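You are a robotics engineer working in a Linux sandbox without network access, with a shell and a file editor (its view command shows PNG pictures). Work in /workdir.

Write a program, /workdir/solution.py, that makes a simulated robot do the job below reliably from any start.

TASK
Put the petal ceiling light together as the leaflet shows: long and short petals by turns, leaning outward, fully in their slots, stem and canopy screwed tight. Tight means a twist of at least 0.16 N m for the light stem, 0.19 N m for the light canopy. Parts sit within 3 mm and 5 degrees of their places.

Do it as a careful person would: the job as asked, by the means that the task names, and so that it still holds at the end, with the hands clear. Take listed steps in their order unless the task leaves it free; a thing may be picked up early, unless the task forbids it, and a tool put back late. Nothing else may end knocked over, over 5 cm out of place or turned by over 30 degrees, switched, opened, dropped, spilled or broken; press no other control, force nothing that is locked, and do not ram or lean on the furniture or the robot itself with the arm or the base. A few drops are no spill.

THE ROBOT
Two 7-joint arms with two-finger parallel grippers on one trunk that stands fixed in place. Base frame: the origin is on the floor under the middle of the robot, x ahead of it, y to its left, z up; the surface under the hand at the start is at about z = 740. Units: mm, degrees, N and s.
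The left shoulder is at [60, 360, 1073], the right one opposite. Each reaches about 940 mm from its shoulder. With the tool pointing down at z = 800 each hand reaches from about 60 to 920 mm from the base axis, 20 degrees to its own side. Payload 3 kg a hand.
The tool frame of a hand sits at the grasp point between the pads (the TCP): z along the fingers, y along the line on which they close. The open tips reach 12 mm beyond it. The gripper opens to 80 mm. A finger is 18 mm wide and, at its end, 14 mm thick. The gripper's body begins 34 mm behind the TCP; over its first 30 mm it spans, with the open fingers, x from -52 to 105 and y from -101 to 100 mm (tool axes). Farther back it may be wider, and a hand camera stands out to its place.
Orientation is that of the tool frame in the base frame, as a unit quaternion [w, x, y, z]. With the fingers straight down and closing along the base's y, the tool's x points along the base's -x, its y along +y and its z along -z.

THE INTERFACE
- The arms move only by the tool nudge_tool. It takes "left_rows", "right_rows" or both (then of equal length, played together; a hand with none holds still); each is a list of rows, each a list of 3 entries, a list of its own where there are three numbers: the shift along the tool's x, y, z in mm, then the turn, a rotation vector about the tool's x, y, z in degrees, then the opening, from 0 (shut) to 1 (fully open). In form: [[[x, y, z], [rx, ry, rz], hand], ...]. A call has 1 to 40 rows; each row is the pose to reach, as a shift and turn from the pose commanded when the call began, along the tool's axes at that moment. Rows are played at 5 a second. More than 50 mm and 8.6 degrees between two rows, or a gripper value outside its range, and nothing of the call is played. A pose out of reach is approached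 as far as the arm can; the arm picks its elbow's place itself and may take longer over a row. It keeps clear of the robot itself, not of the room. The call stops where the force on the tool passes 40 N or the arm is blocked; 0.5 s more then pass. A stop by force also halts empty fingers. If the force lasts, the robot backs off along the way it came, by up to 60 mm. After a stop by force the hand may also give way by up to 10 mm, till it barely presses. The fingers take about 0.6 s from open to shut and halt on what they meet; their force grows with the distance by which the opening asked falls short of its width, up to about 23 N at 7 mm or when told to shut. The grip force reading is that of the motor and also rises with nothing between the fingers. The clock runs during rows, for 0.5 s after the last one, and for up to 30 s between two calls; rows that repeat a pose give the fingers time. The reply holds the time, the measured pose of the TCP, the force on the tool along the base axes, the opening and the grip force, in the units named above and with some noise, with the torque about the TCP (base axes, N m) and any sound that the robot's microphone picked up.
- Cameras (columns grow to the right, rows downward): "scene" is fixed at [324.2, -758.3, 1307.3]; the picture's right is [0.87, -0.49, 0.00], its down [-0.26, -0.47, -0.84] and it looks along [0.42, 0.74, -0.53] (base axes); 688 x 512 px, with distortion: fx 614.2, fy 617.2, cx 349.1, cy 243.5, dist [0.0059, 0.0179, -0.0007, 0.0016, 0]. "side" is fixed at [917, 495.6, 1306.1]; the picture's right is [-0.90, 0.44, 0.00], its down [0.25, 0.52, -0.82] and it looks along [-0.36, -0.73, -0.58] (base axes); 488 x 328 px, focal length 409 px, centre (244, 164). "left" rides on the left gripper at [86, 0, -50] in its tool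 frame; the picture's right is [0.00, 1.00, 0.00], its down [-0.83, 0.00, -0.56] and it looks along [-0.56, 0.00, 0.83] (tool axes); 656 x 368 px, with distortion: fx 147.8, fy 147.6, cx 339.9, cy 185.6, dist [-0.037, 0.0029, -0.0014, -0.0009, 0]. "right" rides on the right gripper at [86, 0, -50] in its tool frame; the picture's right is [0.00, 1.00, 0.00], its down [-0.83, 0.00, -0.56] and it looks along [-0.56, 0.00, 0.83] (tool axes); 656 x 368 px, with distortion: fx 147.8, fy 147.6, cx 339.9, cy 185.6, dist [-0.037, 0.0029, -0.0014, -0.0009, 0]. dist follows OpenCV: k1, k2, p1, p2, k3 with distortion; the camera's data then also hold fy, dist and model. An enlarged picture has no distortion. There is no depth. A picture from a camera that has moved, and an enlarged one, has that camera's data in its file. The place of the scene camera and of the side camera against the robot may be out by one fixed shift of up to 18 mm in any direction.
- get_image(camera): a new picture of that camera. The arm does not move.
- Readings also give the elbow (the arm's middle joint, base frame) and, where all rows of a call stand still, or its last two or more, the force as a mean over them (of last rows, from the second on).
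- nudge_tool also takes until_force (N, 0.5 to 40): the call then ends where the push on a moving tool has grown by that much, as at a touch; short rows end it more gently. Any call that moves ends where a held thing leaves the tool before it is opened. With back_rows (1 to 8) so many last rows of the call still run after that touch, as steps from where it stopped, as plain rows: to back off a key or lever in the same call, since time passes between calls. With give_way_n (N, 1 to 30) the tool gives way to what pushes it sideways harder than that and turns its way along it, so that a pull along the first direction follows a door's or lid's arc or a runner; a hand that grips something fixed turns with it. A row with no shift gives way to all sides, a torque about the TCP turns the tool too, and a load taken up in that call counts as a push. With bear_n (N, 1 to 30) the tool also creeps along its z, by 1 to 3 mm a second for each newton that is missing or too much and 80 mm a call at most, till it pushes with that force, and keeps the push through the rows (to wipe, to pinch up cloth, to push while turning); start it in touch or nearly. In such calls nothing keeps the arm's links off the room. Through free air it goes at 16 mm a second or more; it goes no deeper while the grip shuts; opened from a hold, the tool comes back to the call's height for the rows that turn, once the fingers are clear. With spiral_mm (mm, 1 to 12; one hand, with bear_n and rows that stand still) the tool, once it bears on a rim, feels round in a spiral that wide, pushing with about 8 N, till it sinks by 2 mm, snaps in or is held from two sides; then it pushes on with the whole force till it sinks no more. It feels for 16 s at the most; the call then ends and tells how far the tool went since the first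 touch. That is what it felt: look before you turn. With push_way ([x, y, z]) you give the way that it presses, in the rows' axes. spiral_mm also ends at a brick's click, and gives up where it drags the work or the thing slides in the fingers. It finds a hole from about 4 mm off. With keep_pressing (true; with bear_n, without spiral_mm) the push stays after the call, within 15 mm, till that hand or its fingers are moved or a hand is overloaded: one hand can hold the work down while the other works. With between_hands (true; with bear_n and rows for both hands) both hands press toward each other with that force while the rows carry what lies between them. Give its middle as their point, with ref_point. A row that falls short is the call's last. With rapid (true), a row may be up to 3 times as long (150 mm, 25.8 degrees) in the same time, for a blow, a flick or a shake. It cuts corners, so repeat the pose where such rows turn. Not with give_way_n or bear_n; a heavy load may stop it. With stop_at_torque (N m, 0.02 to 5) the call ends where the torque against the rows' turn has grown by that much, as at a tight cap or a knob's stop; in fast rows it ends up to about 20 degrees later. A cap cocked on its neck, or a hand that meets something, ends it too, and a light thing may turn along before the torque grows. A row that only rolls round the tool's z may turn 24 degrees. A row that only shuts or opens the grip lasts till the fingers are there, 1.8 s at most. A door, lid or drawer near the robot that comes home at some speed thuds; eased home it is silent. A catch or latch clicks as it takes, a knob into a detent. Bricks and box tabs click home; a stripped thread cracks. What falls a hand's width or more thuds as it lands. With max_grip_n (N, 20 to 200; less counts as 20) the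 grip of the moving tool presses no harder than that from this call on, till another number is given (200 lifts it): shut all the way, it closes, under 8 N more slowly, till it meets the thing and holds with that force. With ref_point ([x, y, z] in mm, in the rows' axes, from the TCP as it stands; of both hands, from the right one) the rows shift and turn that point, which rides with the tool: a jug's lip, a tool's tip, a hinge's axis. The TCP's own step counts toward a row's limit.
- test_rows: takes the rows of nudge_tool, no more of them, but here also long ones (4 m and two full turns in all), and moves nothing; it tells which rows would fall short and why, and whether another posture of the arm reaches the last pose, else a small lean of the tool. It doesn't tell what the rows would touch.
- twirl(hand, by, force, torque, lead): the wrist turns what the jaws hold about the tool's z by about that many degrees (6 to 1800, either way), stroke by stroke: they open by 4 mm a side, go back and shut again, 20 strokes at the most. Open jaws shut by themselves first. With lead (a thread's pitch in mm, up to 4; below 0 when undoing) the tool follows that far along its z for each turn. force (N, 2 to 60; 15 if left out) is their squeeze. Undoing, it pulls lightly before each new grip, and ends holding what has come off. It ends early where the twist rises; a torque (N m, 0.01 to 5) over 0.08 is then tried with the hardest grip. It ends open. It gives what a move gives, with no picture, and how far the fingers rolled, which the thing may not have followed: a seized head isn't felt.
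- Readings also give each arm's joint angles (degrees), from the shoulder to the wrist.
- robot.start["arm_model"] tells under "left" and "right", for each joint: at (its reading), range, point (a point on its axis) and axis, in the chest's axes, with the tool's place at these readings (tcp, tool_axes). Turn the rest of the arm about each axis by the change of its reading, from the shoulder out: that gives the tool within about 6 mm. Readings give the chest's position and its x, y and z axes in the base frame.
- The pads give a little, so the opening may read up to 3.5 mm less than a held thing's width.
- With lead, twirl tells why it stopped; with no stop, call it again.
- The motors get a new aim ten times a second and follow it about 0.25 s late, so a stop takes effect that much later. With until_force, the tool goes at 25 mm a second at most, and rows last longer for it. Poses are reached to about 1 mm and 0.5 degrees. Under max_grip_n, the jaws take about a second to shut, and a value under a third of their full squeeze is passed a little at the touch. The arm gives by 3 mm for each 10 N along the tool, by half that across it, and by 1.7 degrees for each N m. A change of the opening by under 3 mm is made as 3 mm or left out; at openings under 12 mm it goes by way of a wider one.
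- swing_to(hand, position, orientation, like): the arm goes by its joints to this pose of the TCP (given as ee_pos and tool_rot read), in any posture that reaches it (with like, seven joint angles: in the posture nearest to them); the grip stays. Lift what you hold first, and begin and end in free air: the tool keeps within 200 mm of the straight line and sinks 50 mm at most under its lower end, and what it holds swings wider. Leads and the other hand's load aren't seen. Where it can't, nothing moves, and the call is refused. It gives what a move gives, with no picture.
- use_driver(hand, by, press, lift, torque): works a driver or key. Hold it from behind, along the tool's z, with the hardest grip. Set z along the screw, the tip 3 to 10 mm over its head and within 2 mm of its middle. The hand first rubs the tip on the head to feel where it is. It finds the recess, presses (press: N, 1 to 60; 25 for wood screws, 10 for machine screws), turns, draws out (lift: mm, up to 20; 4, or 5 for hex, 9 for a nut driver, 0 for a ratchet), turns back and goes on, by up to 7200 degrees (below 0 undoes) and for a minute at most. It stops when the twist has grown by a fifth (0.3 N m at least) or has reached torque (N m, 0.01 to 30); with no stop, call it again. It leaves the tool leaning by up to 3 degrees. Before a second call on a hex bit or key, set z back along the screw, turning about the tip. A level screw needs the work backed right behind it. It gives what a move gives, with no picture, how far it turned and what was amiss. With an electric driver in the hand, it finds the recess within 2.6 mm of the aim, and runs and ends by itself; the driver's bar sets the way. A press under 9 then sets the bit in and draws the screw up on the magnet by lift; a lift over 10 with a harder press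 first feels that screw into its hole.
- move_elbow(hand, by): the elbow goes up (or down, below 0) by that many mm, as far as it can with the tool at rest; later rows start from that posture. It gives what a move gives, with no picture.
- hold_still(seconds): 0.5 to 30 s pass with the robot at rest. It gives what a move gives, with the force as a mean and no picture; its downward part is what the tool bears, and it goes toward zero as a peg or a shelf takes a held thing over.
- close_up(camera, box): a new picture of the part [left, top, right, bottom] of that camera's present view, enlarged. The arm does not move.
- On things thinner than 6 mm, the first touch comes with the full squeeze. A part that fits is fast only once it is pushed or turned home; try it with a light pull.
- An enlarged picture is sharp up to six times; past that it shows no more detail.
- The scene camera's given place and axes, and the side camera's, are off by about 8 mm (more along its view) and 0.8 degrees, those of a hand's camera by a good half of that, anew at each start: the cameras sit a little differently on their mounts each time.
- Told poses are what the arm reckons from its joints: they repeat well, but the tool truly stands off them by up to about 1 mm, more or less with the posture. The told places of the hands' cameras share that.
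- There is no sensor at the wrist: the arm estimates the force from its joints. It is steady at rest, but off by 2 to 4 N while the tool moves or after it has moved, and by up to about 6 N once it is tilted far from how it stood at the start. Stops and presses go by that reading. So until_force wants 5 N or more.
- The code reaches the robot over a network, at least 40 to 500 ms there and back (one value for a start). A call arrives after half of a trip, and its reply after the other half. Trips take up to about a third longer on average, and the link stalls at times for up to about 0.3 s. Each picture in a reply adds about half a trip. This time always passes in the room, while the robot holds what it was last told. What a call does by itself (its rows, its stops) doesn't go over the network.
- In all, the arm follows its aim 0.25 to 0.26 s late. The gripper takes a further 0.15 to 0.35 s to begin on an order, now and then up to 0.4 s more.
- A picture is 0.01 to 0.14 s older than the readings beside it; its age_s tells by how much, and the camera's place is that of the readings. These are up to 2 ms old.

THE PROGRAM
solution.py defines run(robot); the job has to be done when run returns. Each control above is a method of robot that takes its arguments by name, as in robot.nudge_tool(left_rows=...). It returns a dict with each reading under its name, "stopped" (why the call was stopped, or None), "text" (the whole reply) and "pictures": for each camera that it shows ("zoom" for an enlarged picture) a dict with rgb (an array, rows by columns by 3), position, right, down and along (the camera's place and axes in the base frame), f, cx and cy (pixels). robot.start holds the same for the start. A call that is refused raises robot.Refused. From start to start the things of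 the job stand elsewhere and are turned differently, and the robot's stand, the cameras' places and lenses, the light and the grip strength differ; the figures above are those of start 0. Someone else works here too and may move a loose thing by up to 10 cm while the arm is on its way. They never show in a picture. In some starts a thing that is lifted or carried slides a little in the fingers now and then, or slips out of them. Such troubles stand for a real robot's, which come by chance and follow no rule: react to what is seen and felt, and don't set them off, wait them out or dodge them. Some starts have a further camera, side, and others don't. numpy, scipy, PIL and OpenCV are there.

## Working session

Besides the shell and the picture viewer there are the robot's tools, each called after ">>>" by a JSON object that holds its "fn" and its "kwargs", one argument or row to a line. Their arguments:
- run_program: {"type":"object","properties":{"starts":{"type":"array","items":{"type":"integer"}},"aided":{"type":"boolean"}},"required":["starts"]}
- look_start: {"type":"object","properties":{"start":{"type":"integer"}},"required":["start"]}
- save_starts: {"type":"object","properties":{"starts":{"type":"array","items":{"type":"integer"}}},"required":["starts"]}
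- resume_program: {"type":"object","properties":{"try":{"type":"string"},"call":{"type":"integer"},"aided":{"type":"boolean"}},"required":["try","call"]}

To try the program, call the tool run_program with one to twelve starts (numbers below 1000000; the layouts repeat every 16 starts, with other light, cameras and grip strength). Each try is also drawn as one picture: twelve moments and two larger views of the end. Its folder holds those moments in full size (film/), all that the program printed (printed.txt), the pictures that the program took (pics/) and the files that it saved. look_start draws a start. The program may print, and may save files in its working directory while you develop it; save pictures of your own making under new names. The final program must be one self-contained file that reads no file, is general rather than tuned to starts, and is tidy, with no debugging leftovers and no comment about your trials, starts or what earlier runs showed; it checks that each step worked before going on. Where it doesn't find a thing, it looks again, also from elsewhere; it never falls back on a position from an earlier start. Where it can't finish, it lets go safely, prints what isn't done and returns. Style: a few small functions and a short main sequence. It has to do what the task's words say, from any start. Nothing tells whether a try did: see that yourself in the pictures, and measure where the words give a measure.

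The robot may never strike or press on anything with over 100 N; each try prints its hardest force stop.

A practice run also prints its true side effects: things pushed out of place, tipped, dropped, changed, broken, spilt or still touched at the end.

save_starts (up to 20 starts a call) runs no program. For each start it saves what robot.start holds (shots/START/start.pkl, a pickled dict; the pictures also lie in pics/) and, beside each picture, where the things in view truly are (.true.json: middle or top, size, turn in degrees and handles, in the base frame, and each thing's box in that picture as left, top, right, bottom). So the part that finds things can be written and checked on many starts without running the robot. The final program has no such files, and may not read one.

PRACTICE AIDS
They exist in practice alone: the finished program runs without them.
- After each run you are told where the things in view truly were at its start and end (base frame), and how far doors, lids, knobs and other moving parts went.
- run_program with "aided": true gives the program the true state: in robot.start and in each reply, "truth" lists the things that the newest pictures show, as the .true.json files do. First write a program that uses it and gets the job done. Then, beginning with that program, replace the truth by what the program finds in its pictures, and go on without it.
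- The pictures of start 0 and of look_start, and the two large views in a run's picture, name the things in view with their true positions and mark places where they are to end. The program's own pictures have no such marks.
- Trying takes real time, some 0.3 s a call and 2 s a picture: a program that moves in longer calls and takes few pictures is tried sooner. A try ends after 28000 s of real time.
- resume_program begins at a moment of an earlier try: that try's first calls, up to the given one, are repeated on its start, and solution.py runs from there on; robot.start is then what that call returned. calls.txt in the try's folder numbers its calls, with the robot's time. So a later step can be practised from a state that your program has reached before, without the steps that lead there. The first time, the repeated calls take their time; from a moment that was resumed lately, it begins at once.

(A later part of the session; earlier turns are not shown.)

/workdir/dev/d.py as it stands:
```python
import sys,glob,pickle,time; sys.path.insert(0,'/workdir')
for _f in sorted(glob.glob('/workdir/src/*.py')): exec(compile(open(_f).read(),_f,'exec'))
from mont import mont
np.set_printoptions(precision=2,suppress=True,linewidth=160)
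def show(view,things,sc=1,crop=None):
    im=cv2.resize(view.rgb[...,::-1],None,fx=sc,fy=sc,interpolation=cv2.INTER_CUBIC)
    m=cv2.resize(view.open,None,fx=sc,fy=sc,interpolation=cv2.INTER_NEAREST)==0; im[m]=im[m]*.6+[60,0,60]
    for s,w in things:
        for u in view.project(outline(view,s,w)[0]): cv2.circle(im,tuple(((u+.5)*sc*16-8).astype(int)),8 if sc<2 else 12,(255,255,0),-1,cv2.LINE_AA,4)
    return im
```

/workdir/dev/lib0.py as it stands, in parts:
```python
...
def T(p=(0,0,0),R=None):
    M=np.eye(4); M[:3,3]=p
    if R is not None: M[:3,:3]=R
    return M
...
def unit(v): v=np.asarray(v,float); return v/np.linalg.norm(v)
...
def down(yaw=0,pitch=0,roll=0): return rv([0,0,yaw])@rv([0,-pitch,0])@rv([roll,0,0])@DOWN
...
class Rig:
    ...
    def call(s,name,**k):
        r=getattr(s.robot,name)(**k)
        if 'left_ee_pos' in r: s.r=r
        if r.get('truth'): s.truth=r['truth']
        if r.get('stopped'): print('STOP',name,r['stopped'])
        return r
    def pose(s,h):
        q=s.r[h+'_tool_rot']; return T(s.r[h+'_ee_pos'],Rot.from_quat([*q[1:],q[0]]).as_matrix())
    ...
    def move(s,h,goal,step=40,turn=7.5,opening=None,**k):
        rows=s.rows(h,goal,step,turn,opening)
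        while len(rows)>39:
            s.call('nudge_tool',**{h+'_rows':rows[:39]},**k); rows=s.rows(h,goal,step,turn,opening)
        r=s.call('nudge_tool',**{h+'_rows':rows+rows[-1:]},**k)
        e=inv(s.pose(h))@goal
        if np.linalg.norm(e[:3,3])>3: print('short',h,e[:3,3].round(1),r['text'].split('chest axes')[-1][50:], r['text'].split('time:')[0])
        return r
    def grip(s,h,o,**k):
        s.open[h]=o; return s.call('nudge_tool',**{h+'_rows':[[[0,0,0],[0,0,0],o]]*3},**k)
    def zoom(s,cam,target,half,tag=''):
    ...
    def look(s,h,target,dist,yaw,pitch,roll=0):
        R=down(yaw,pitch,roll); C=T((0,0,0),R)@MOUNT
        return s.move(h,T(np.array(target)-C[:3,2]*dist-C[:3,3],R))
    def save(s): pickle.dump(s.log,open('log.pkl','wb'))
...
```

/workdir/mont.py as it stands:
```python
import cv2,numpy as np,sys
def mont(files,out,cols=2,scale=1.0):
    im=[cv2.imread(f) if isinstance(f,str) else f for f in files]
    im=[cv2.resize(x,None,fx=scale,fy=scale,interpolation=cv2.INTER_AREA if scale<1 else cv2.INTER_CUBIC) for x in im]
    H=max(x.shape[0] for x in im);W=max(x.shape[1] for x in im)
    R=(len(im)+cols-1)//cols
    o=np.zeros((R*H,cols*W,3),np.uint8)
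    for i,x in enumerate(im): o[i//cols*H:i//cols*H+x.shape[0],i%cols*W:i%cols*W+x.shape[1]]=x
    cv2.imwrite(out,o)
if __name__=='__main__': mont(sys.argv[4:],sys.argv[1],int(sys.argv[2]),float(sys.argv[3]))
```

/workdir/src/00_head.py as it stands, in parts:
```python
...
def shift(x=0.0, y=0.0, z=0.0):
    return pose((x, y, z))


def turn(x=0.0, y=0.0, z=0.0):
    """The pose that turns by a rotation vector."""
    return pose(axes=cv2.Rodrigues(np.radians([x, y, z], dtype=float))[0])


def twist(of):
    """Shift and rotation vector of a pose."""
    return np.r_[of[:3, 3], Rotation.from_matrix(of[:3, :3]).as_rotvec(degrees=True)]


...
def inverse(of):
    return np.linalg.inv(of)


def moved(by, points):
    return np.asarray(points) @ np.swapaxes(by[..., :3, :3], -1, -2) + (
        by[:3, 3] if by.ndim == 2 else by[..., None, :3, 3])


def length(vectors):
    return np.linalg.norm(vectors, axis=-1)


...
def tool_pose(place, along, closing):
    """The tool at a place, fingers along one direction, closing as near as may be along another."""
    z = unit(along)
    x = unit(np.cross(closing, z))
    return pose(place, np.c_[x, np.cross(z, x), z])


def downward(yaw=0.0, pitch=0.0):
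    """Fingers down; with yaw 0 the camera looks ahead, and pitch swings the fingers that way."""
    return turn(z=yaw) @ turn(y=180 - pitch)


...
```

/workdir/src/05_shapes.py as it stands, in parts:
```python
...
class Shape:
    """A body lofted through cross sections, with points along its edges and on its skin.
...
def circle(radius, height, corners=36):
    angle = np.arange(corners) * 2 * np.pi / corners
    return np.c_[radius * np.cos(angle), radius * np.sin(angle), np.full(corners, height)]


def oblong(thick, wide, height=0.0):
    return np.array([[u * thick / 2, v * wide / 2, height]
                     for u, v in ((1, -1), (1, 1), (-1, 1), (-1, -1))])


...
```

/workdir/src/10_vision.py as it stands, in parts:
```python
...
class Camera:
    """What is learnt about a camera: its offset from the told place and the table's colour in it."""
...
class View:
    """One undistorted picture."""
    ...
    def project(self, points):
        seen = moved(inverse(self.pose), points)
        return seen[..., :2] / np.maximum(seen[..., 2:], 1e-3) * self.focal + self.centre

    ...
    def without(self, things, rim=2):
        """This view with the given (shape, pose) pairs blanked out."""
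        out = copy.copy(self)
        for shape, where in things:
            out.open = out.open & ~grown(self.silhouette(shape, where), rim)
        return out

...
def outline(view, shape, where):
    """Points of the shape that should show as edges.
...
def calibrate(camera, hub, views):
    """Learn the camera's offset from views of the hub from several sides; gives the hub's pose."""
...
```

```bash
cd /workdir; cat > b.sh <<'E'
#!/bin/bash
cat src/0*.py src/10*.py dev/lib0.py dev/lib1.py dev/$1.py > solution.py
E
cat > dev/lib1.py <<'E'
np.set_printoptions(precision=2,suppress=True,linewidth=160)
CAM={n:Camera(n) for n in('left','right','scene')}
FINGER=Shape('finger','white',[oblong(22,20,-36),oblong(22,20,13)])
def vw(g,h,target,half,tag=''):
    p=g.zoom(h,target,half,tag); v=View(CAM[h],p)
    if h!='scene':
        gap=g.r[h+'_finger_gap']; v=v.without([(FINGER,g.pose(h)@shift(0,s*(gap/2+9),0)) for s in(-1,1)])
    return v
NP=[0]
def show(view,things,name):
    sc=1; im=view.rgb[...,::-1].copy(); m=view.open==0; im[m]=im[m]*.8+[30,0,30]
    for s,w in things:
        for u in view.project(outline(view,s,w)[0]): cv2.circle(im,tuple((u*16).astype(int)),8,(255,255,0),-1,cv2.LINE_AA,4)
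    NP[0]+=1; cv2.imwrite(f'o{NP[0]:02d}_{name}.png',im)
def calib(g,h,H0):
    hub=H0[:3,3]+[0,0,26]; base=np.degrees(np.arctan2(hub[1]-(360 if h=='left' else -360),hub[0]-60)); V=[]
    for yaw,pitch,d in[(0,15,290),(-70,0,290),(0,-10,270),(70,0,290)]:
        g.look(h,hub,d,base*.7+yaw,pitch); V.append(vw(g,h,hub,62))
    return calibrate(CAM[h],H0,V)
def locate(g,h,shape,P,leeway,half,views=((0,0,230),(40,0,230),(-30,0,230))):
    c=moved(P,shape.middle); V=[]
    for yaw,pitch,d in views: g.look(h,c,d,yaw,pitch); V.append(vw(g,h,c,half))
    P2,s=fit(shape,P,V,(8,5,3,2,1,.6),leeway); print(shape.name,twist(inverse(P)@P2),s); show(V[0],[(shape,P2)],shape.name); return P2
def st(g,h,tag=''):
    r=g.r; print(tag,'t',r['time'],r[h+'_ee_pos'],'F',r[h+'_contact_force'],'T',r[h+'_torque'],'gap',r[h+'_finger_gap'],r[h+'_grip_force'],extra(r))
def extra(r): return ' | '.join(l for l in r['text'].split('\n') if not l.startswith(('time','left_','right_','chest','left joints','right joints')))
def exact(g,h,goal,**k):
    g.move(h,goal,**k); g.move(h,goal,**k)
def tipgrasp(shape,depth,side):
    a,b=shape.spine[-2],shape.spine[-1]; d=unit([b[0]-a[0],0,b[1]-a[1]]); n=np.array([d[2],0,-d[0]])
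    return tool_pose(np.array([b[0],0,b[1]])-d*depth,-d,n*side)
E
cat > dev/e3.py <<'E'
def run(robot):
    g=Rig(robot); h='right'
    try:
        g.move('left',T([400,450,1100],down()))
        H=calib(g,h,shift(644,-115,740)@turn(z=76)); print(twist(H),twist(CAM[h].offset))
        P=locate(g,h,RING,shift(482,-194,740),UPRIGHT,45,((0,0,200),(40,0,200)))
        G=shift(*P[:3,3]+[0,0,22])@downward(0)
        g.move(h,shift(z=60)@G); exact(g,h,G); g.grip(h,0); st(g,h,'ring grip')
        g.move(h,shift(z=90)@G); st(g,h,'lifted'); held=inverse(G)@P
        v=vw(g,h,moved(g.pose(h)@held,RING.middle),45); P2,s=fit(RING,g.pose(h)@held,[v],leeway=(3,3,3,3,3,.001)); print('ring in hand',twist(inverse(g.pose(h)@held)@P2),s); show(v,[(RING,P2)],'ringheld')
        goal=lambda z: shift(*H[:3,3]+[0,0,z])@inverse(held)
        g.move(h,goal(90)); exact(g,h,goal(68)); st(g,h)
        for z in(62,58,50,40,30,26,24): g.move(h,goal(z),step=3,until_force=8); st(g,h,f'z{z}')
        g.grip(h,.8); st(g,h,'open'); g.move(h,goal(150)); show(vw(g,'scene',H[:3,3]+[0,0,40],70),[],'ringon')
        for k,c in enumerate(([579,-434,813],[702,-419,813])):
            R=turn(z=-83)@turn(y=3); P=shift(*c)@R@shift(*-LONG.middle)
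            g.move(h,T([500,-400,1000],down()))
            P=locate(g,h,LONG,P,FREE,85,((0,0,280),(-40,0,280),(-75,10,280))); print('petal',P[:3,3],np.degrees(np.arccos(P[2,2])))
            G=P@tipgrasp(LONG,9,-1); g.move(h,shift(z=60)@G,opening=.3); exact(g,h,G); st(g,h,'at tip'); g.grip(h,0); st(g,h,'grip')
            held=inverse(g.pose(h))@P; G=g.pose(h)
            for z in(4,10,25,60): g.move(h,shift(*P[:3,2]*z)@G,step=4); st(g,h,f'lift{z}')
            g.move(h,shift(z=140)@G)
            slot=min((H@s for s in SLOTS),key=lambda s:length(s[:3,0]-([0,-1,0] if k==0 else [-1,0,0])))
            goal=lambda z: slot@shift(z=z+TAB_LENGTH)@inverse(held)
            g.move(h,shift(-100,-100,0)@goal(110))
            v=vw(g,h,moved(g.pose(h)@held,LONG.middle),85); P2,s=fit(LONG,g.pose(h)@held,[v],(4,2,1,.6,.6)); print('in hand',twist(inverse(g.pose(h)@held)@P2),s); show(v,[(LONG,P2)],'held'); held=inverse(g.pose(h))@P2
            print('tip in tool',twist(held@tipgrasp(LONG,9,-1)))
            g.move(h,goal(60)); exact(g,h,goal(12))
            v=vw(g,h,H[:3,3]+[0,0,30],60); v=v.without([(LONG,g.pose(h)@held),(RING,H@shift(z=26))]); H2,s=fit(HUB,H,[v],leeway=UPRIGHT); print('hub',twist(inverse(H)@H2),s); show(v,[(HUB,H2)],'hub')
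            slot=H2@inverse(H)@slot; H=H2
            exact(g,h,goal(2)); st(g,h,'above'); show(vw(g,h,slot[:3,3],22),[(LONG,g.pose(h)@held),(HUB,H)],'above'); print(twist(inverse(slot)@g.pose(h)@held))
            for z in(-1,-3,-6,-9,-12,-14,-16,-18,-20,-22):
                g.move(h,goal(z),step=2,until_force=15); st(g,h,f'z{z}'); print('    ',twist(inverse(slot)@g.pose(h)@held))
                if g.r['stopped']: break
            show(vw(g,h,slot[:3,3],22),[(LONG,g.pose(h)@held),(HUB,H)],'in')
            g.grip(h,.3); st(g,h,'open'); G=g.pose(h); g.move(h,shift(z=60)@G)
            P2=locate(g,h,LONG,G@held,FREE,85,((0,0,290),(50,0,290),(-50,0,290))); print('in slot',twist(inverse(slot)@P2))
        show(vw(g,'scene',H[:3,3]+[0,0,70],100),[],'end')
    finally: g.save()
E
./b.sh e3
```

```text
(no output)
```

>>> {"fn": "run_program", "kwargs": {
  "starts": [0]
}}

```text
start 0: the program ran to its end; ended at 194 s after 121 calls; force stops 0; side effects: none; picture: runs/006_start0/film.png
truly, at the start (base frame, mm): ceiling light hub middle [644.0, -115.0, 772.0], turned 76.0 degrees; long brass petal middle [551.0, -275.0, 746.0], turned -162.0 degrees; long brass petal middle [579.0, -434.0, 813.0], turned -83.0 degrees; long brass petal middle [721.0, -270.0, 746.0], turned 125.0 degrees; long brass petal middle [702.0, -419.0, 813.0], turned -83.0 degrees; long brass petal middle [763.0, -412.0, 813.0], turned -83.0 degrees; short copper petal middle [798.0, 116.0, 751.0], turned 39.0 degrees; short copper petal middle [747.0, 22.0, 797.0], turned 90.0 degrees; short copper petal middle [702.0, 172.0, 746.0], turned -155.0 degrees; short copper petal middle [655.0, 120.0, 746.0], turned 151.0 degrees; short copper petal middle [503.0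, -10.0, 746.0], turned -78.0 degrees; opal light ring middle [482.0, -194.0, 755.0], turned 76.0 degrees; light stem middle [790.0, -180.0, 817.0], turned 90.0 degrees; light canopy middle [790.0, -260.0, 766.0], turned 90.0 degrees; miniature lamp middle [635.0, 175.0, 757.0], turned -94.0 degrees; miniature yellow cushion middle [565.0, 275.0, 753.0], turned -91.0 degrees
truly, at the end (base frame, mm): ceiling light hub middle [644.0, -115.0, 772.0], turned 76.0 degrees; long brass petal middle [550.0, -276.0, 746.0], turned -162.0 degrees; long brass petal middle [639.0, -230.0, 765.0], turned -120.0 degrees; long brass petal middle [721.0, -270.0, 746.0], turned 125.0 degrees; long brass petal middle [550.0, -91.0, 756.0], turned -137.0 degrees; long brass petal middle [763.0, -412.0, 813.0], turned -83.0 degrees; short copper petal middle [798.0, 116.0, 751.0], turned 39.0 degrees; short copper petal middle [747.0, 22.0, 797.0], turned 90.0 degrees; short copper petal middle [702.0, 172.0, 746.0], turned -155.0 degrees; short copper petal middle [655.0, 120.0, 746.0], turned 151.0 degrees; short copper petal middle [503.0, -10.0, 746.0], turned -78.0 degrees; opal light ring middle [666.0, -115.0, 788.0], turned 92.0 degrees; light stem middle [790.0, -180.0, 817.0], turned 90.0 degrees; light canopy middle [790.0, -260.0, 766.0], turned 90.0 degrees; copper petal block middle [685.0, 25.0, 751.0], turned 90.0 degrees; miniature lamp middle [635.0, 175.0, 757.0], turned -94.0 degrees
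 petal [ 0.29  0.05 -0.15  0.02 -0.89 -0.04] 0.014540338
petal [ 697.76 -384.02  765.77] 2.114684680765632
at tip t 138.2 [705.8, -453.8, 872.0] F [-0.3, 2.3, 1.2] T [-0.23, -0.27, 0.07] gap 24.4 0.0 
grip t 140.1 [705.8, -453.8, 872.1] F [-0.4, 2.5, 1.6] T [-0.19, -0.27, 0.07] gap 2.6 23.4 
lift4 t 141.6 [705.6, -453.4, 876.3] F [-0.6, 2.3, -1.0] T [-0.19, -0.23, 0.02] gap 2.6 23.0 
lift10 t 143.1 [706.3, -454.2, 881.8] F [-0.4, 1.3, -1.2] T [-0.12, -0.18, -0.1] gap 2.6 23.5 
lift25 t 145.0 [705.7, -455.1, 897.0] F [0.5, 1.6, -0.9] T [-0.09, -0.14, 0.03] gap 2.6 22.9 
lift60 t 147.9 [706.4, -456.2, 932.1] F [-0.1, 1.1, -2.1] T [-0.2, -0.02, -0.03] gap 2.6 22.6 
in hand [ 0.  0. -0.  0. -0. -0.] 0.0
tip in tool [-0.43 -0.29 -0.17 -0.26 -0.08  0.04]
hub [-0.94 -1.82  0.    0.   -0.    0.08] 0.0063047046
above t 161.7 [540.3, -124.2, 897.5] F [1.4, 1.3, -0.1] T [-0.09, -0.01, 0.03] gap 2.6 23.0 
[ 0.24  0.21 22.64  0.17 -0.01 -0.1 ]
z-1 t 163.7 [541.1, -124.4, 894.6] F [0.4, -0.3, 3.4] T [-0.09, -0.22, -0.07] gap 2.6 22.9 
     [-0.4   0.31 19.64  0.09 -0.09 -0.1 ]
z-3 t 165.1 [539.9, -124.5, 893.7] F [0.2, -0.5, 5.8] T [-0.24, -0.21, 0.01] gap 2.6 23.5 
     [ 0.01 -0.06 19.23 -0.31  0.33 -0.42]
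z-6 t 166.8 [541.3, -123.6, 891.9] F [-3.3, 0.2, 10.9] T [0.13, -0.43, 0.05] gap 3.0 23.3 
     [-1.76 -1.49 17.62 -0.29  0.5   0.15]
z-9 t 168.4 [540.4, -124.3, 884.4] F [-2.0, 1.1, 9.1] T [-0.02, -0.52, 0.22] gap 4.6 22.7 
     [ 0.15  0.18  9.53  0.34 -0.01  0.3 ]
z-12 t 169.7 [540.3, -124.0, 883.5] F [-2.5, 0.3, 9.6] T [0.11, -0.63, 0.09] gap 5.0 23.5 
     [-0.1  -0.28  8.83  0.02  0.16 -0.1 ]
z-14 t 171.2 [540.3, -124.6, 881.2] F [-1.5, -0.1, 9.1] T [0.05, -0.42, 0.06] gap 5.3 23.3 
     [-0.07 -0.09  6.54 -0.14  0.17 -0.01]
z-16 t 172.8 [541.1, -124.5, 878.8] F [-1.1, 0.0, 9.1] T [0.11, -0.51, 0.11] gap 5.9 23.1 
     [-0.38  0.72  3.84  0.25 -0.09 -0.11]
z-18 t 174.1 [540.8, -124.8, 877.1] F [-1.1, -0.2, 9.7] T [-0.01, -0.46, 0.11] gap 6.3 23.1 
     [ 0.39  0.51  1.87 -0.   -0.33 -0.1 ]
z-20 t 175.5 [540.5, -124.5, 875.2] F [-1.3, -0.5, 8.6] T [-0.07, -0.71, 0.03] gap 6.3 23.1 
     [-0.12 -0.06  0.44 -0.23  0.09 -0.26]
z-22 t 176.9 [539.8, -124.4, 873.3] F [-1.0, -0.7, 9.3] T [0.0, -0.6, 0.14] gap 6.6 22.4 
     [-0.04 -0.42 -1.09 -0.05  0.41  0.22]
open t 180.3 [539.5, -124.2, 874.3] F [0.1, 0.2, 0.6] T [0.0, -0.11, 0.05] gap 23.8 0.1 
short right [ 0.5 -2.1 -4.2] 0]] 
long petal [ 0. -0.  0.  0. -0. -0.] 0.0
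in slot [-1.27 -0.19  0.87  0.14  1.21  0.14]
```

```bash
cd /workdir; R=runs/006_start0; head -32 $R/printed.txt; ls $R; python3 mont.py v/a.png 3 0.8 $R/o0[1-9]*.png
```

```text
[ 644.17 -115.13  740.      0.      0.     76.02] [ 0.01  0.   -0.   -0.    0.    0.  ]
ring [-3.11  4.93 -0.   -0.    0.   -0.06] 0.021750992
ring grip t 30.4 [479.2, -189.0, 762.3] F [0.4, 0.2, 0.1] T [-0.02, -0.1, 0.13] gap 45.5 23.3 
lifted t 32.1 [478.6, -188.7, 851.6] F [-0.3, 0.8, 0.4] T [-0.04, -0.22, -0.1] gap 45.5 23.0 
ring in hand [-0.    0.01 -0.01 -0.   -0.    0.  ] 0.0040585385
 t 37.3 [645.1, -115.0, 830.2] F [1.1, 1.2, -0.5] T [-0.08, -0.05, -0.15] gap 45.5 23.5 
z62 t 38.9 [643.8, -114.5, 826.0] F [2.1, 1.1, 4.5] T [0.08, 0.06, 0.0] gap 45.5 22.9 
STOP nudge_tool stopped in row 4 (right hand): the force on the tool changed by as much as was asked; the commanded pose now lies on the row's line, as far along as the tool got
short right [ 0.5 -0.7  5.4] 0.0, 1.0]]
stopped in row 4 (right hand): the force on the tool changed by as much as was asked; the commanded pose now lies on the row's line, as far along as the tool got 
z58 t 40.6 [644.7, -114.4, 825.4] F [0.6, 0.5, 0.3] T [0.04, -0.16, 0.03] gap 44.9 22.0 stopped in row 4 (right hand): the force on the tool changed by as much as was asked; the commanded pose now lies on the row's line, as far along as the tool got
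STOP nudge_tool stopped in row 2 (right hand): the force on the tool changed by as much as was asked; the commanded pose now lies on the row's line, as far along as the tool got
short right [ 1.  -0.8 13.2] 0]]
stopped in row 2 (right hand): the force on the tool changed by as much as was asked; the commanded pose now lies on the row's line, as far along as the tool got 
z50 t 41.9 [645.1, -114.3, 825.2] F [0.9, 0.7, 1.0] T [0.01, -0.08, 0.03] gap 44.9 22.2 stopped in row 2 (right hand): the force on the tool changed by as much as was asked; the commanded pose now lies on the row's line, as far along as the tool got
STOP nudge_tool stopped in row 3 (right hand): the force on the tool changed by as much as was asked; the commanded pose now lies on the row's line, as far along as the tool got
short right [ 1.4 -0.6 23.2] 0]]
stopped in row 3 (right hand): the force on the tool changed by as much as was asked; the commanded pose now lies on the row's line, as far along as the tool got 
z40 t 43.4 [645.5, -114.5, 825.2] F [0.3, 0.4, 1.7] T [-0.05, -0.03, 0.07] gap 44.9 22.1 stopped in row 3 (right hand): the force on the tool changed by as much as was asked; the commanded pose now lies on the row's line, as far along as the tool got
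STOP nudge_tool stopped in row 3 (right hand): the force on the tool changed by as much as was asked; the commanded pose now lies on the row's line, as far along as the tool got
short right [ 1.6 -0.8 33.2] 0]]
stopped in row 3 (right hand): the force on the tool changed by as much as was asked; the commanded pose now lies on the row's line, as far along as the tool got 
z30 t 44.9 [645.7, -114.3, 825.2] F [0.9, 0.2, 1.8] T [0.01, -0.02, 0.11] gap 44.9 21.7 stopped in row 3 (right hand): the force on the tool changed by as much as was asked; the commanded pose now lies on the row's line, as far along as the tool got
STOP nudge_tool stopped in row 3 (right hand): the force on the tool changed by as much as was asked; the commanded pose now lies on the row's line, as far along as the tool got
short right [ 1.4 -0.5 37.2] 0]]
stopped in row 3 (right hand): the force on the tool changed by as much as was asked; the commanded pose now lies on the row's line, as far along as the tool got 
z26 t 46.4 [645.5, -114.6, 825.2] F [0.4, 0.0, 1.3] T [-0.03, -0.04, 0.11] gap 44.9 21.3 stopped in row 3 (right hand): the force on the tool changed by as much as was asked; the commanded pose now lies on the row's line, as far along as the tool got
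STOP nudge_tool stopped in row 3 (right hand): the force on the tool changed by as much as was asked; the commanded pose now lies on the row's line, as far along as the tool got
short right [ 1.7 -0.8 39.2] 0]]
stopped in row 3 (right hand): the force on the tool changed by as much as was asked; the commanded pose now lies on the row's line, as far along as the tool got 
z24 t 47.9 [645.8, -114.3, 825.2] F [0.1, 0.2, 1.4] T [-0.04, -0.03, 0.09] gap 44.9 22.0 stopped in row 3 (right hand): the force on the tool changed by as much as was asked; the commanded pose now lies on the row's line, as far along as the tool got
open t 49.8 [645.3, -115.0, 825.3] F [0.1, 0.7, 0.6] T [-0.08, 0.0, 0.02] gap 64.0 0.1 
calls.txt
film
film.png
log.pkl
o01_ring.png
o02_ringheld.png
o03_ringon.png
o04_long petal.png
o05_held.png
o06_hub.png
o07_above.png
o08_in.png
o09_long petal.png
o10_long petal.png
o11_held.png
o12_hub.png
o13_above.png
o14_in.png
o15_long petal.png
o16_end.png
pics
printed.txt
solution.py
```

View /workdir/v/a.png

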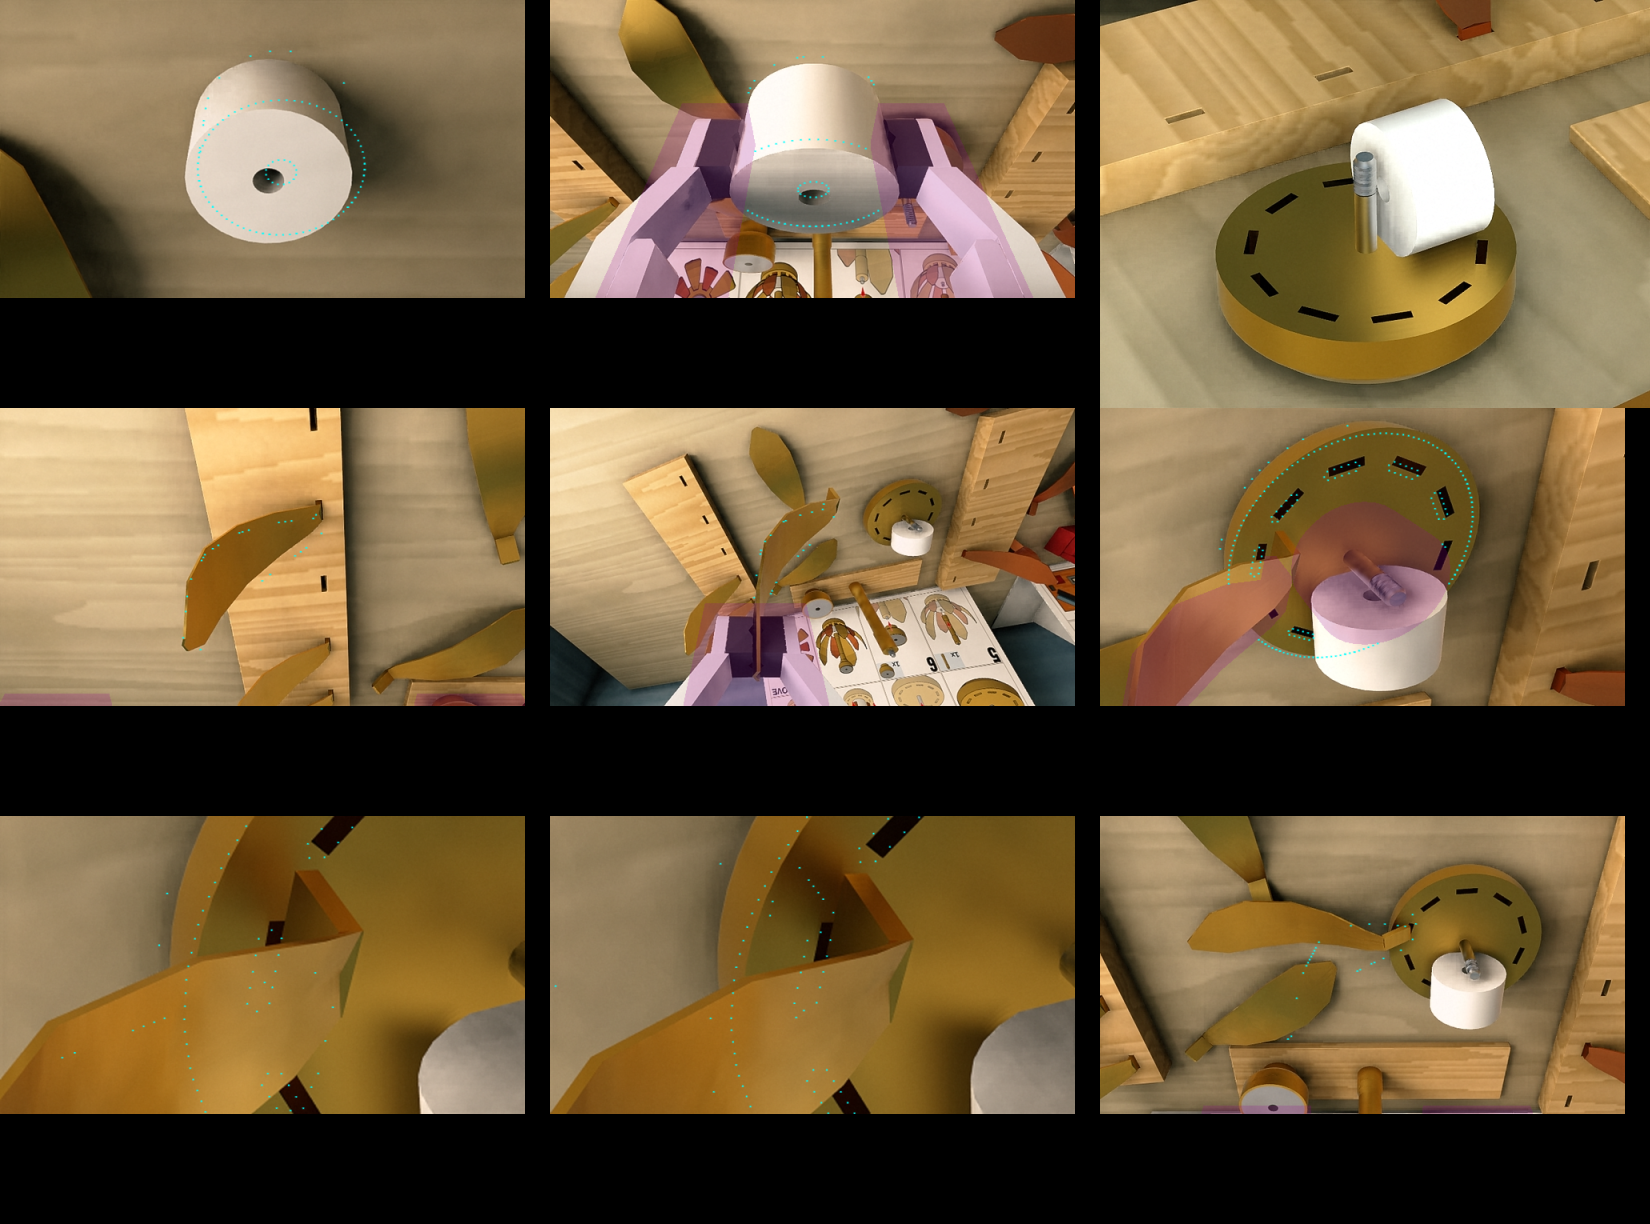

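```bash
cd /workdir; sed -i '/^def unit/d; /print(.STOP/d' dev/lib0.py; sed -i "s/if np.linalg.norm(e\[:3,3\])>3: print.*/if np.linalg.norm(e[:3,3])>3 and not r['stopped']: print('short',h,e[:3,3].round(1))/" dev/lib0.py
sed -i "s/^def extra(r): return \(.*\)$/def extra(r): return (\1)[:150]/" dev/lib1.py; sed -i 's/^FINGER=.*/FINGER=Shape("finger","white",[oblong(24,30,-36)+[0,0,0],oblong(20,15,-10),oblong(20,15,12.5)])/; s/gap\/2+9/gap\/2+7/' dev/lib1.py;  ./b.sh e3
```

```text
(no output)
```

>>> {"fn": "run_program", "kwargs": {
  "starts": [0]
}}

```text
start 0: the program ran to its end; ended at 195 s after 121 calls; force stops 0; side effects: none; picture: runs/007_start0/film.png
truly, at the start (base frame, mm): ceiling light hub middle [644.0, -115.0, 772.0], turned 76.0 degrees; long brass petal middle [551.0, -275.0, 746.0], turned -162.0 degrees; long brass petal middle [579.0, -434.0, 813.0], turned -83.0 degrees; long brass petal middle [721.0, -270.0, 746.0], turned 125.0 degrees; long brass petal middle [702.0, -419.0, 813.0], turned -83.0 degrees; long brass petal middle [763.0, -412.0, 813.0], turned -83.0 degrees; short copper petal middle [798.0, 116.0, 751.0], turned 39.0 degrees; short copper petal middle [747.0, 22.0, 797.0], turned 90.0 degrees; short copper petal middle [702.0, 172.0, 746.0], turned -155.0 degrees; short copper petal middle [655.0, 120.0, 746.0], turned 151.0 degrees; short copper petal middle [503.0, -10.0, 746.0], turned -78.0 degrees; opal light ring middle [482.0, -194.0, 755.0], turned 76.0 degrees; light stem middle [790.0, -180.0, 817.0], turned 90.0 degrees; light canopy middle [790.0, -260.0, 766.0], turned 90.0 degrees; miniature lamp middle [635.0, 175.0, 757.0], turned -94.0 degrees; miniature yellow cushion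 middle [565.0, 275.0, 753.0], turned -91.0 degrees
truly, at the end (base frame, mm): ceiling light hub middle [644.0, -115.0, 772.0], turned 76.0 degrees; long brass petal middle [551.0, -275.0, 746.0], turned -162.0 degrees; long brass petal middle [626.0, -189.0, 818.0], turned -104.0 degrees; long brass petal middle [721.0, -270.0, 746.0], turned 125.0 degrees; long brass petal middle [568.0, -120.0, 818.0], turned -176.0 degrees; long brass petal middle [763.0, -412.0, 813.0], turned -83.0 degrees; short copper petal middle [798.0, 116.0, 751.0], turned 39.0 degrees; short copper petal middle [747.0, 22.0, 797.0], turned 90.0 degrees; short copper petal middle [702.0, 172.0, 746.0], turned -155.0 degrees; short copper petal middle [655.0, 120.0, 746.0], turned 151.0 degrees; short copper petal middle [503.0, -10.0, 746.0], turned -78.0 degrees; opal light ring middle [643.0, -115.0, 781.0], turned 77.0 degrees; light stem middle [790.0, -180.0, 817.0], turned 90.0 degrees; light canopy middle [790.0, -260.0, 766.0], turned 90.0 degrees; copper petal block middle [685.0, 25.0, 751.0], turned 90.0 degrees; miniature lamp middle [635.0, 175.0, 757.0], turned -94.0 degrees

petal [ 696.12 -382.37  765.74] 3.6114204943013957
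at tip t 137.8 [705.2, -455.4, 870.5] F [0.3, 1.2, -0.9] T [0.01, -0.08, 0.12] gap 24.1 0.1 
grip t 139.6 [705.1, -455.7, 870.3] F [0.3, 1.4, -0.2] T [-0.19, -0.09, 0.14] gap 2.6 23.6 
lift4 t 141.2 [704.9, -455.8, 874.7] F [0.1, 0.8, -1.8] T [-0.24, -0.09, 0.0] gap 2.6 23.0 
lift10 t 142.7 [705.3, -456.3, 879.6] F [-0.3, 0.1, -1.3] T [-0.12, -0.12, -0.04] gap 2.6 23.2 
lift25 t 144.5 [705.7, -457.2, 896.0] F [0.2, 1.0, -1.9] T [0.05, -0.12, 0.01] gap 2.6 22.6 
lift60 t 147.4 [705.4, -458.8, 929.5] F [0.0, 0.7, -1.6] T [-0.19, -0.15, -0.05] gap 2.6 23.2 
in hand [ 1.85  1.07  1.74  0.32 -0.14  0.1 ] 0.7960869
tip in tool [-0.83 -0.86 -1.98 -0.08 -0.12 -0.3 ]
hub [ 1.09 -0.1   0.17 -0.    0.   -0.03] 0.81298137
above t 161.7 [537.2, -121.0, 895.6] F [0.4, 1.0, 0.7] T [-0.07, -0.15, -0.02] gap 2.6 22.6 
[-0.86 -1.08 23.   -0.33  0.24  0.05]
z-1 t 163.7 [536.6, -121.7, 892.3] F [0.7, 1.0, 1.9] T [-0.01, -0.09, 0.0] gap 2.6 22.9 
     [ 0.41 -0.02 19.32 -0.02 -0.1   0.2 ]
z-3 t 165.1 [537.0, -121.6, 890.8] F [0.8, 1.3, 1.1] T [-0.04, -0.12, 0.06] gap 2.6 22.8 
     [-0.14  0.25 17.91  0.06 -0.02  0.04]
z-6 t 166.6 [536.6, -121.5, 886.6] F [0.3, 0.5, 1.1] T [0.02, -0.12, 0.07] gap 2.6 22.9 
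     [ 0.41  0.27 13.62  0.14 -0.11  0.03]
z-9 t 168.1 [536.6, -121.5, 883.9] F [0.2, 0.8, 1.5] T [-0.13, -0.05, 0.11] gap 2.6 23.0 
     [ 0.41  0.27 10.92  0.14 -0.11  0.03]
z-12 t 169.6 [536.6, -121.2, 881.4] F [-0.6, 0.4, 1.7] T [-0.18, -0.12, -0.02] gap 2.6 23.1 
     [ 0.06 -0.63  8.61 -0.18  0.07  0.04]
z-14 t 171.2 [537.1, -121.7, 879.5] F [-0.5, 0.5, 1.1] T [-0.05, -0.03, 0.08] gap 2.6 23.2 
     [-0.56 -0.24  6.81 -0.25  0.15  0.04]
z-16 t 172.8 [536.6, -120.5, 878.2] F [-1.6, 0.1, 3.8] T [-0.03, -0.12, 0.0] gap 2.6 23.0 
     [-0.09  0.11  5.49  0.39  0.13 -0.3 ]
z-18 t 174.3 [536.5, -121.6, 878.1] F [-5.5, -0.2, 11.9] T [-0.1, 0.01, 0.1] gap 2.6 22.7 
     [ 0.52  0.36  5.12  0.14 -0.11  0.03]
short right [-0.2  0.7  4.5]
z-20 t 176.0 [535.9, -121.3, 877.6] F [-9.4, -0.4, 19.5] T [-0.15, 0.0, 0.06] gap 2.6 23.0 
     [ 0.3  -0.81  5.1  -0.25  0.32  0.13]
z-22 t 177.9 [536.4, -120.3, 872.7] F [-12.6, -0.4, 22.8] T [0.03, -0.23, 0.0] gap 3.0 22.9 
     [-0.41 -1.7   0.28 -0.16  0.39  0.2 ]
open t 181.4 [537.1, -120.6, 873.4] F [-0.9, 0.3, -0.4] T [0.0, -0.24, 0.09] gap 23.8 0.1 
short right [  0.9  -1.8 -10.8]
long petal [ 1.01  2.2   3.29  0.33  1.85 -0.41] 0.4377953
in slot [-0.51  0.56  4.54  0.09  2.49 -0.05]
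```

```bash
cd /workdir; R=runs/007_start0; head -52 $R/printed.txt; python3 mont.py v/a.png 3 0.8 $R/o0[1-9]*.png
```

```text
[ 642.49 -115.37  739.81   -0.     -0.     76.1 ] [-1.   -0.96  1.31  0.19 -0.14 -0.04]
ring [-1.32 -0.31 -0.67  0.   -0.   -1.91] 0.8860807
ring grip t 30.7 [481.2, -194.5, 761.1] F [-0.4, 0.3, 0.2] T [-0.09, -0.26, 0.16] gap 46.2 23.1 
lifted t 32.4 [480.2, -194.5, 850.8] F [0.3, 1.1, -0.7] T [-0.26, 0.04, -0.02] gap 46.2 23.2 
ring in hand [-1.03 -0.81  1.28 -0.06  0.01  0.  ] 0.87217385
 t 37.8 [642.5, -114.9, 829.6] F [1.1, -0.4, 0.0] T [0.09, -0.07, 0.12] gap 46.2 22.7 
z62 t 39.3 [642.2, -116.2, 824.3] F [1.1, -0.3, 0.5] T [0.02, 0.01, 0.06] gap 46.2 22.4 
z58 t 40.8 [642.8, -115.6, 819.7] F [-0.2, -0.4, 0.6] T [0.1, -0.13, 0.06] gap 46.2 22.9 
z50 t 42.5 [642.6, -115.1, 811.8] F [0.2, 0.0, 0.9] T [0.03, -0.12, 0.06] gap 46.2 22.8 
z40 t 44.4 [642.7, -115.0, 802.4] F [2.6, -0.5, 2.0] T [-0.03, -0.13, -0.08] gap 46.2 22.6 
z30 t 46.2 [642.5, -115.3, 791.4] F [3.1, 0.4, 1.4] T [0.09, -0.2, -0.03] gap 46.2 22.5 
z26 t 47.7 [642.3, -115.3, 787.9] F [3.9, -1.1, 2.5] T [0.14, -0.18, -0.11] gap 46.2 22.7 
z24 t 49.0 [642.6, -115.4, 786.1] F [2.6, 1.1, 4.0] T [0.14, -0.17, 0.0] gap 46.2 22.6 
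open t 51.0 [641.9, -115.7, 785.6] F [0.4, 0.0, 0.3] T [0.1, -0.07, -0.04] gap 64.0 0.0 
long petal [-1.66 -1.54  0.06 -0.64  0.75 -0.69] 0.86907065
petal [ 572.94 -397.29  766.08] 3.809788817275872
at tip t 70.2 [582.3, -470.1, 870.0] F [-1.5, -1.0, 0.9] T [0.06, -0.29, 0.02] gap 24.1 0.1 
grip t 72.0 [582.3, -470.2, 869.9] F [-1.8, -2.0, 1.1] T [-0.1, -0.33, 0.01] gap 2.6 23.3 
lift4 t 73.5 [582.3, -470.5, 874.3] F [-0.5, -1.1, -1.2] T [0.0, -0.24, -0.02] gap 2.6 22.8 
lift10 t 75.0 [582.2, -470.9, 879.5] F [-0.2, -0.7, 0.2] T [0.01, -0.21, 0.05] gap 2.6 23.1 
lift25 t 76.9 [582.9, -471.4, 895.0] F [0.5, 0.5, -0.6] T [0.03, -0.01, -0.08] gap 2.6 23.2 
lift60 t 79.7 [583.4, -473.7, 929.6] F [0.8, 0.9, 0.2] T [-0.05, -0.15, -0.06] gap 2.6 23.1 
in hand [ 1.21  1.    2.65  0.74 -0.25 -0.11] 0.8581386
tip in tool [ 0.54 -0.6  -3.56 -0.14 -0.41  0.1 ]
hub [-0.58  0.52 -0.2  -0.   -0.    0.01] 0.81158185
above t 91.8 [617.6, -218.8, 893.6] F [0.5, 0.3, 0.6] T [-0.04, -0.17, -0.03] gap 2.6 22.8 
[ 0.66  0.99 22.09 -0.12 -0.36 -0.47]
z-1 t 93.9 [616.6, -218.4, 890.9] F [1.6, -0.3, 1.1] T [-0.13, -0.2, -0.13] gap 2.6 22.7 
     [-0.02  0.23 19.72  0.32 -0.07 -0.02]
z-3 t 95.4 [616.9, -218.8, 888.2] F [0.5, 0.1, 0.8] T [-0.03, -0.23, -0.11] gap 2.6 22.8 
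     [ 0.15  0.02 17.11  0.08  0.01  0.11]
z-6 t 96.8 [617.3, -219.1, 885.3] F [0.5, 0.1, 0.9] T [-0.06, -0.23, 0.01] gap 2.6 22.6 
     [ 0.16  0.24 14.33 -0.05  0.11  0.11]
z-9 t 98.3 [616.8, -218.2, 882.5] F [0.8, -0.9, 1.6] T [-0.2, -0.28, 0.09] gap 2.6 23.0 
     [-0.42 -0.08 11.41  0.08  0.01 -0.02]
z-12 t 99.8 [616.9, -218.7, 878.8] F [0.6, -0.4, 0.9] T [-0.16, -0.32, 0.09] gap 2.6 23.5 
     [ 0.1  -0.16  7.68 -0.15 -0.02 -0.13]
z-14 t 101.1 [617.2, -218.8, 877.8] F [0.5, -0.3, 1.5] T [-0.14, -0.28, 0.12] gap 2.6 22.5 
     [ 0.12  0.15  6.68 -0.15 -0.02 -0.13]
z-16 t 102.6 [616.7, -219.3, 877.1] F [0.2, -1.8, 5.3] T [-0.09, -0.21, 0.12] gap 2.6 22.4 
     [0.45 0.01 6.16 0.18 0.14 0.22]
short right [0.4 0.7 3.5]
z-18 t 104.0 [617.1, -219.6, 876.9] F [-2.0, -4.8, 12.1] T [0.03, -0.04, 0.17] gap 2.6 23.1 
     [0.67 0.26 5.94 0.07 0.13 0.22]
short right [2.  0.6 4.8]
z-20 t 105.7 [618.7, -219.9, 876.2] F [-3.9, -9.2, 21.5] T [0.07, -0.07, 0.27] gap 2.6 22.9 
     [ 0.94  2.88  5.01  0.31 -0.07 -0.25]
z-22 t 107.5 [618.8, -218.8, 872.9] F [-0.6, 1.5, 3.0] T [0.09, 0.06, 0.16] gap 3.0 22.8 stopped in row 5 (right hand): the force on the tool changed by as much as was asked; the commanded pose now lies on the row's line, as far along as t
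     [-1.33  1.54  2.46 -0.1   0.57  0.1 ]
open t 109.7 [619.1, -219.5, 872.9] F [0.8, 0.9, 0.4] T [0.02, -0.09, 0.19] gap 24.1 0.0 
long petal [-0.54 -1.89  2.91 -0.87  2.35 -0.38] 0.6057919
in slot [-0.67  0.58  4.99 -0.7   2.61 -0.27]
```

View /workdir/v/a.png

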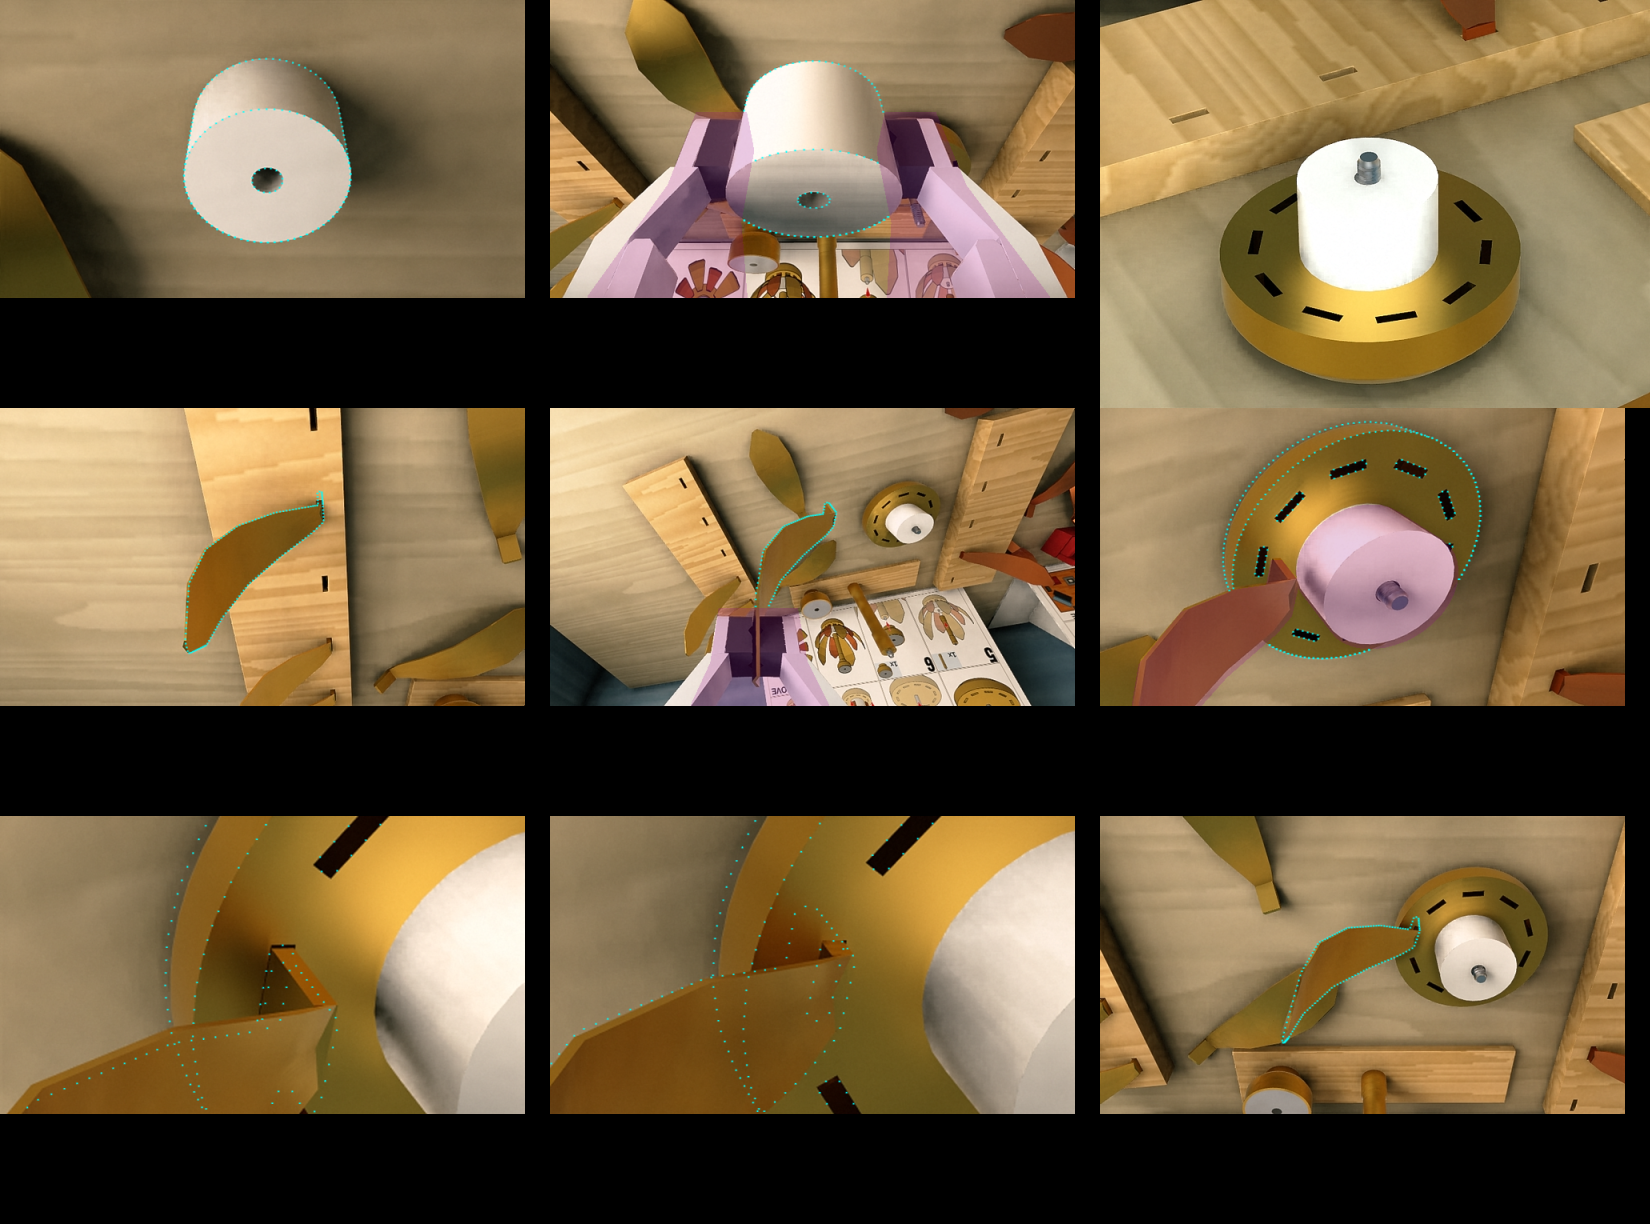

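```bash
cd /workdir
python3 -c "
import cv2;im=cv2.imread('runs/007_start0/film.png');print(im.shape);h=im.shape[0];cv2.imwrite('v/a.png',im[int(h*.55):])"
```

```text
(1000, 1280, 3)
```

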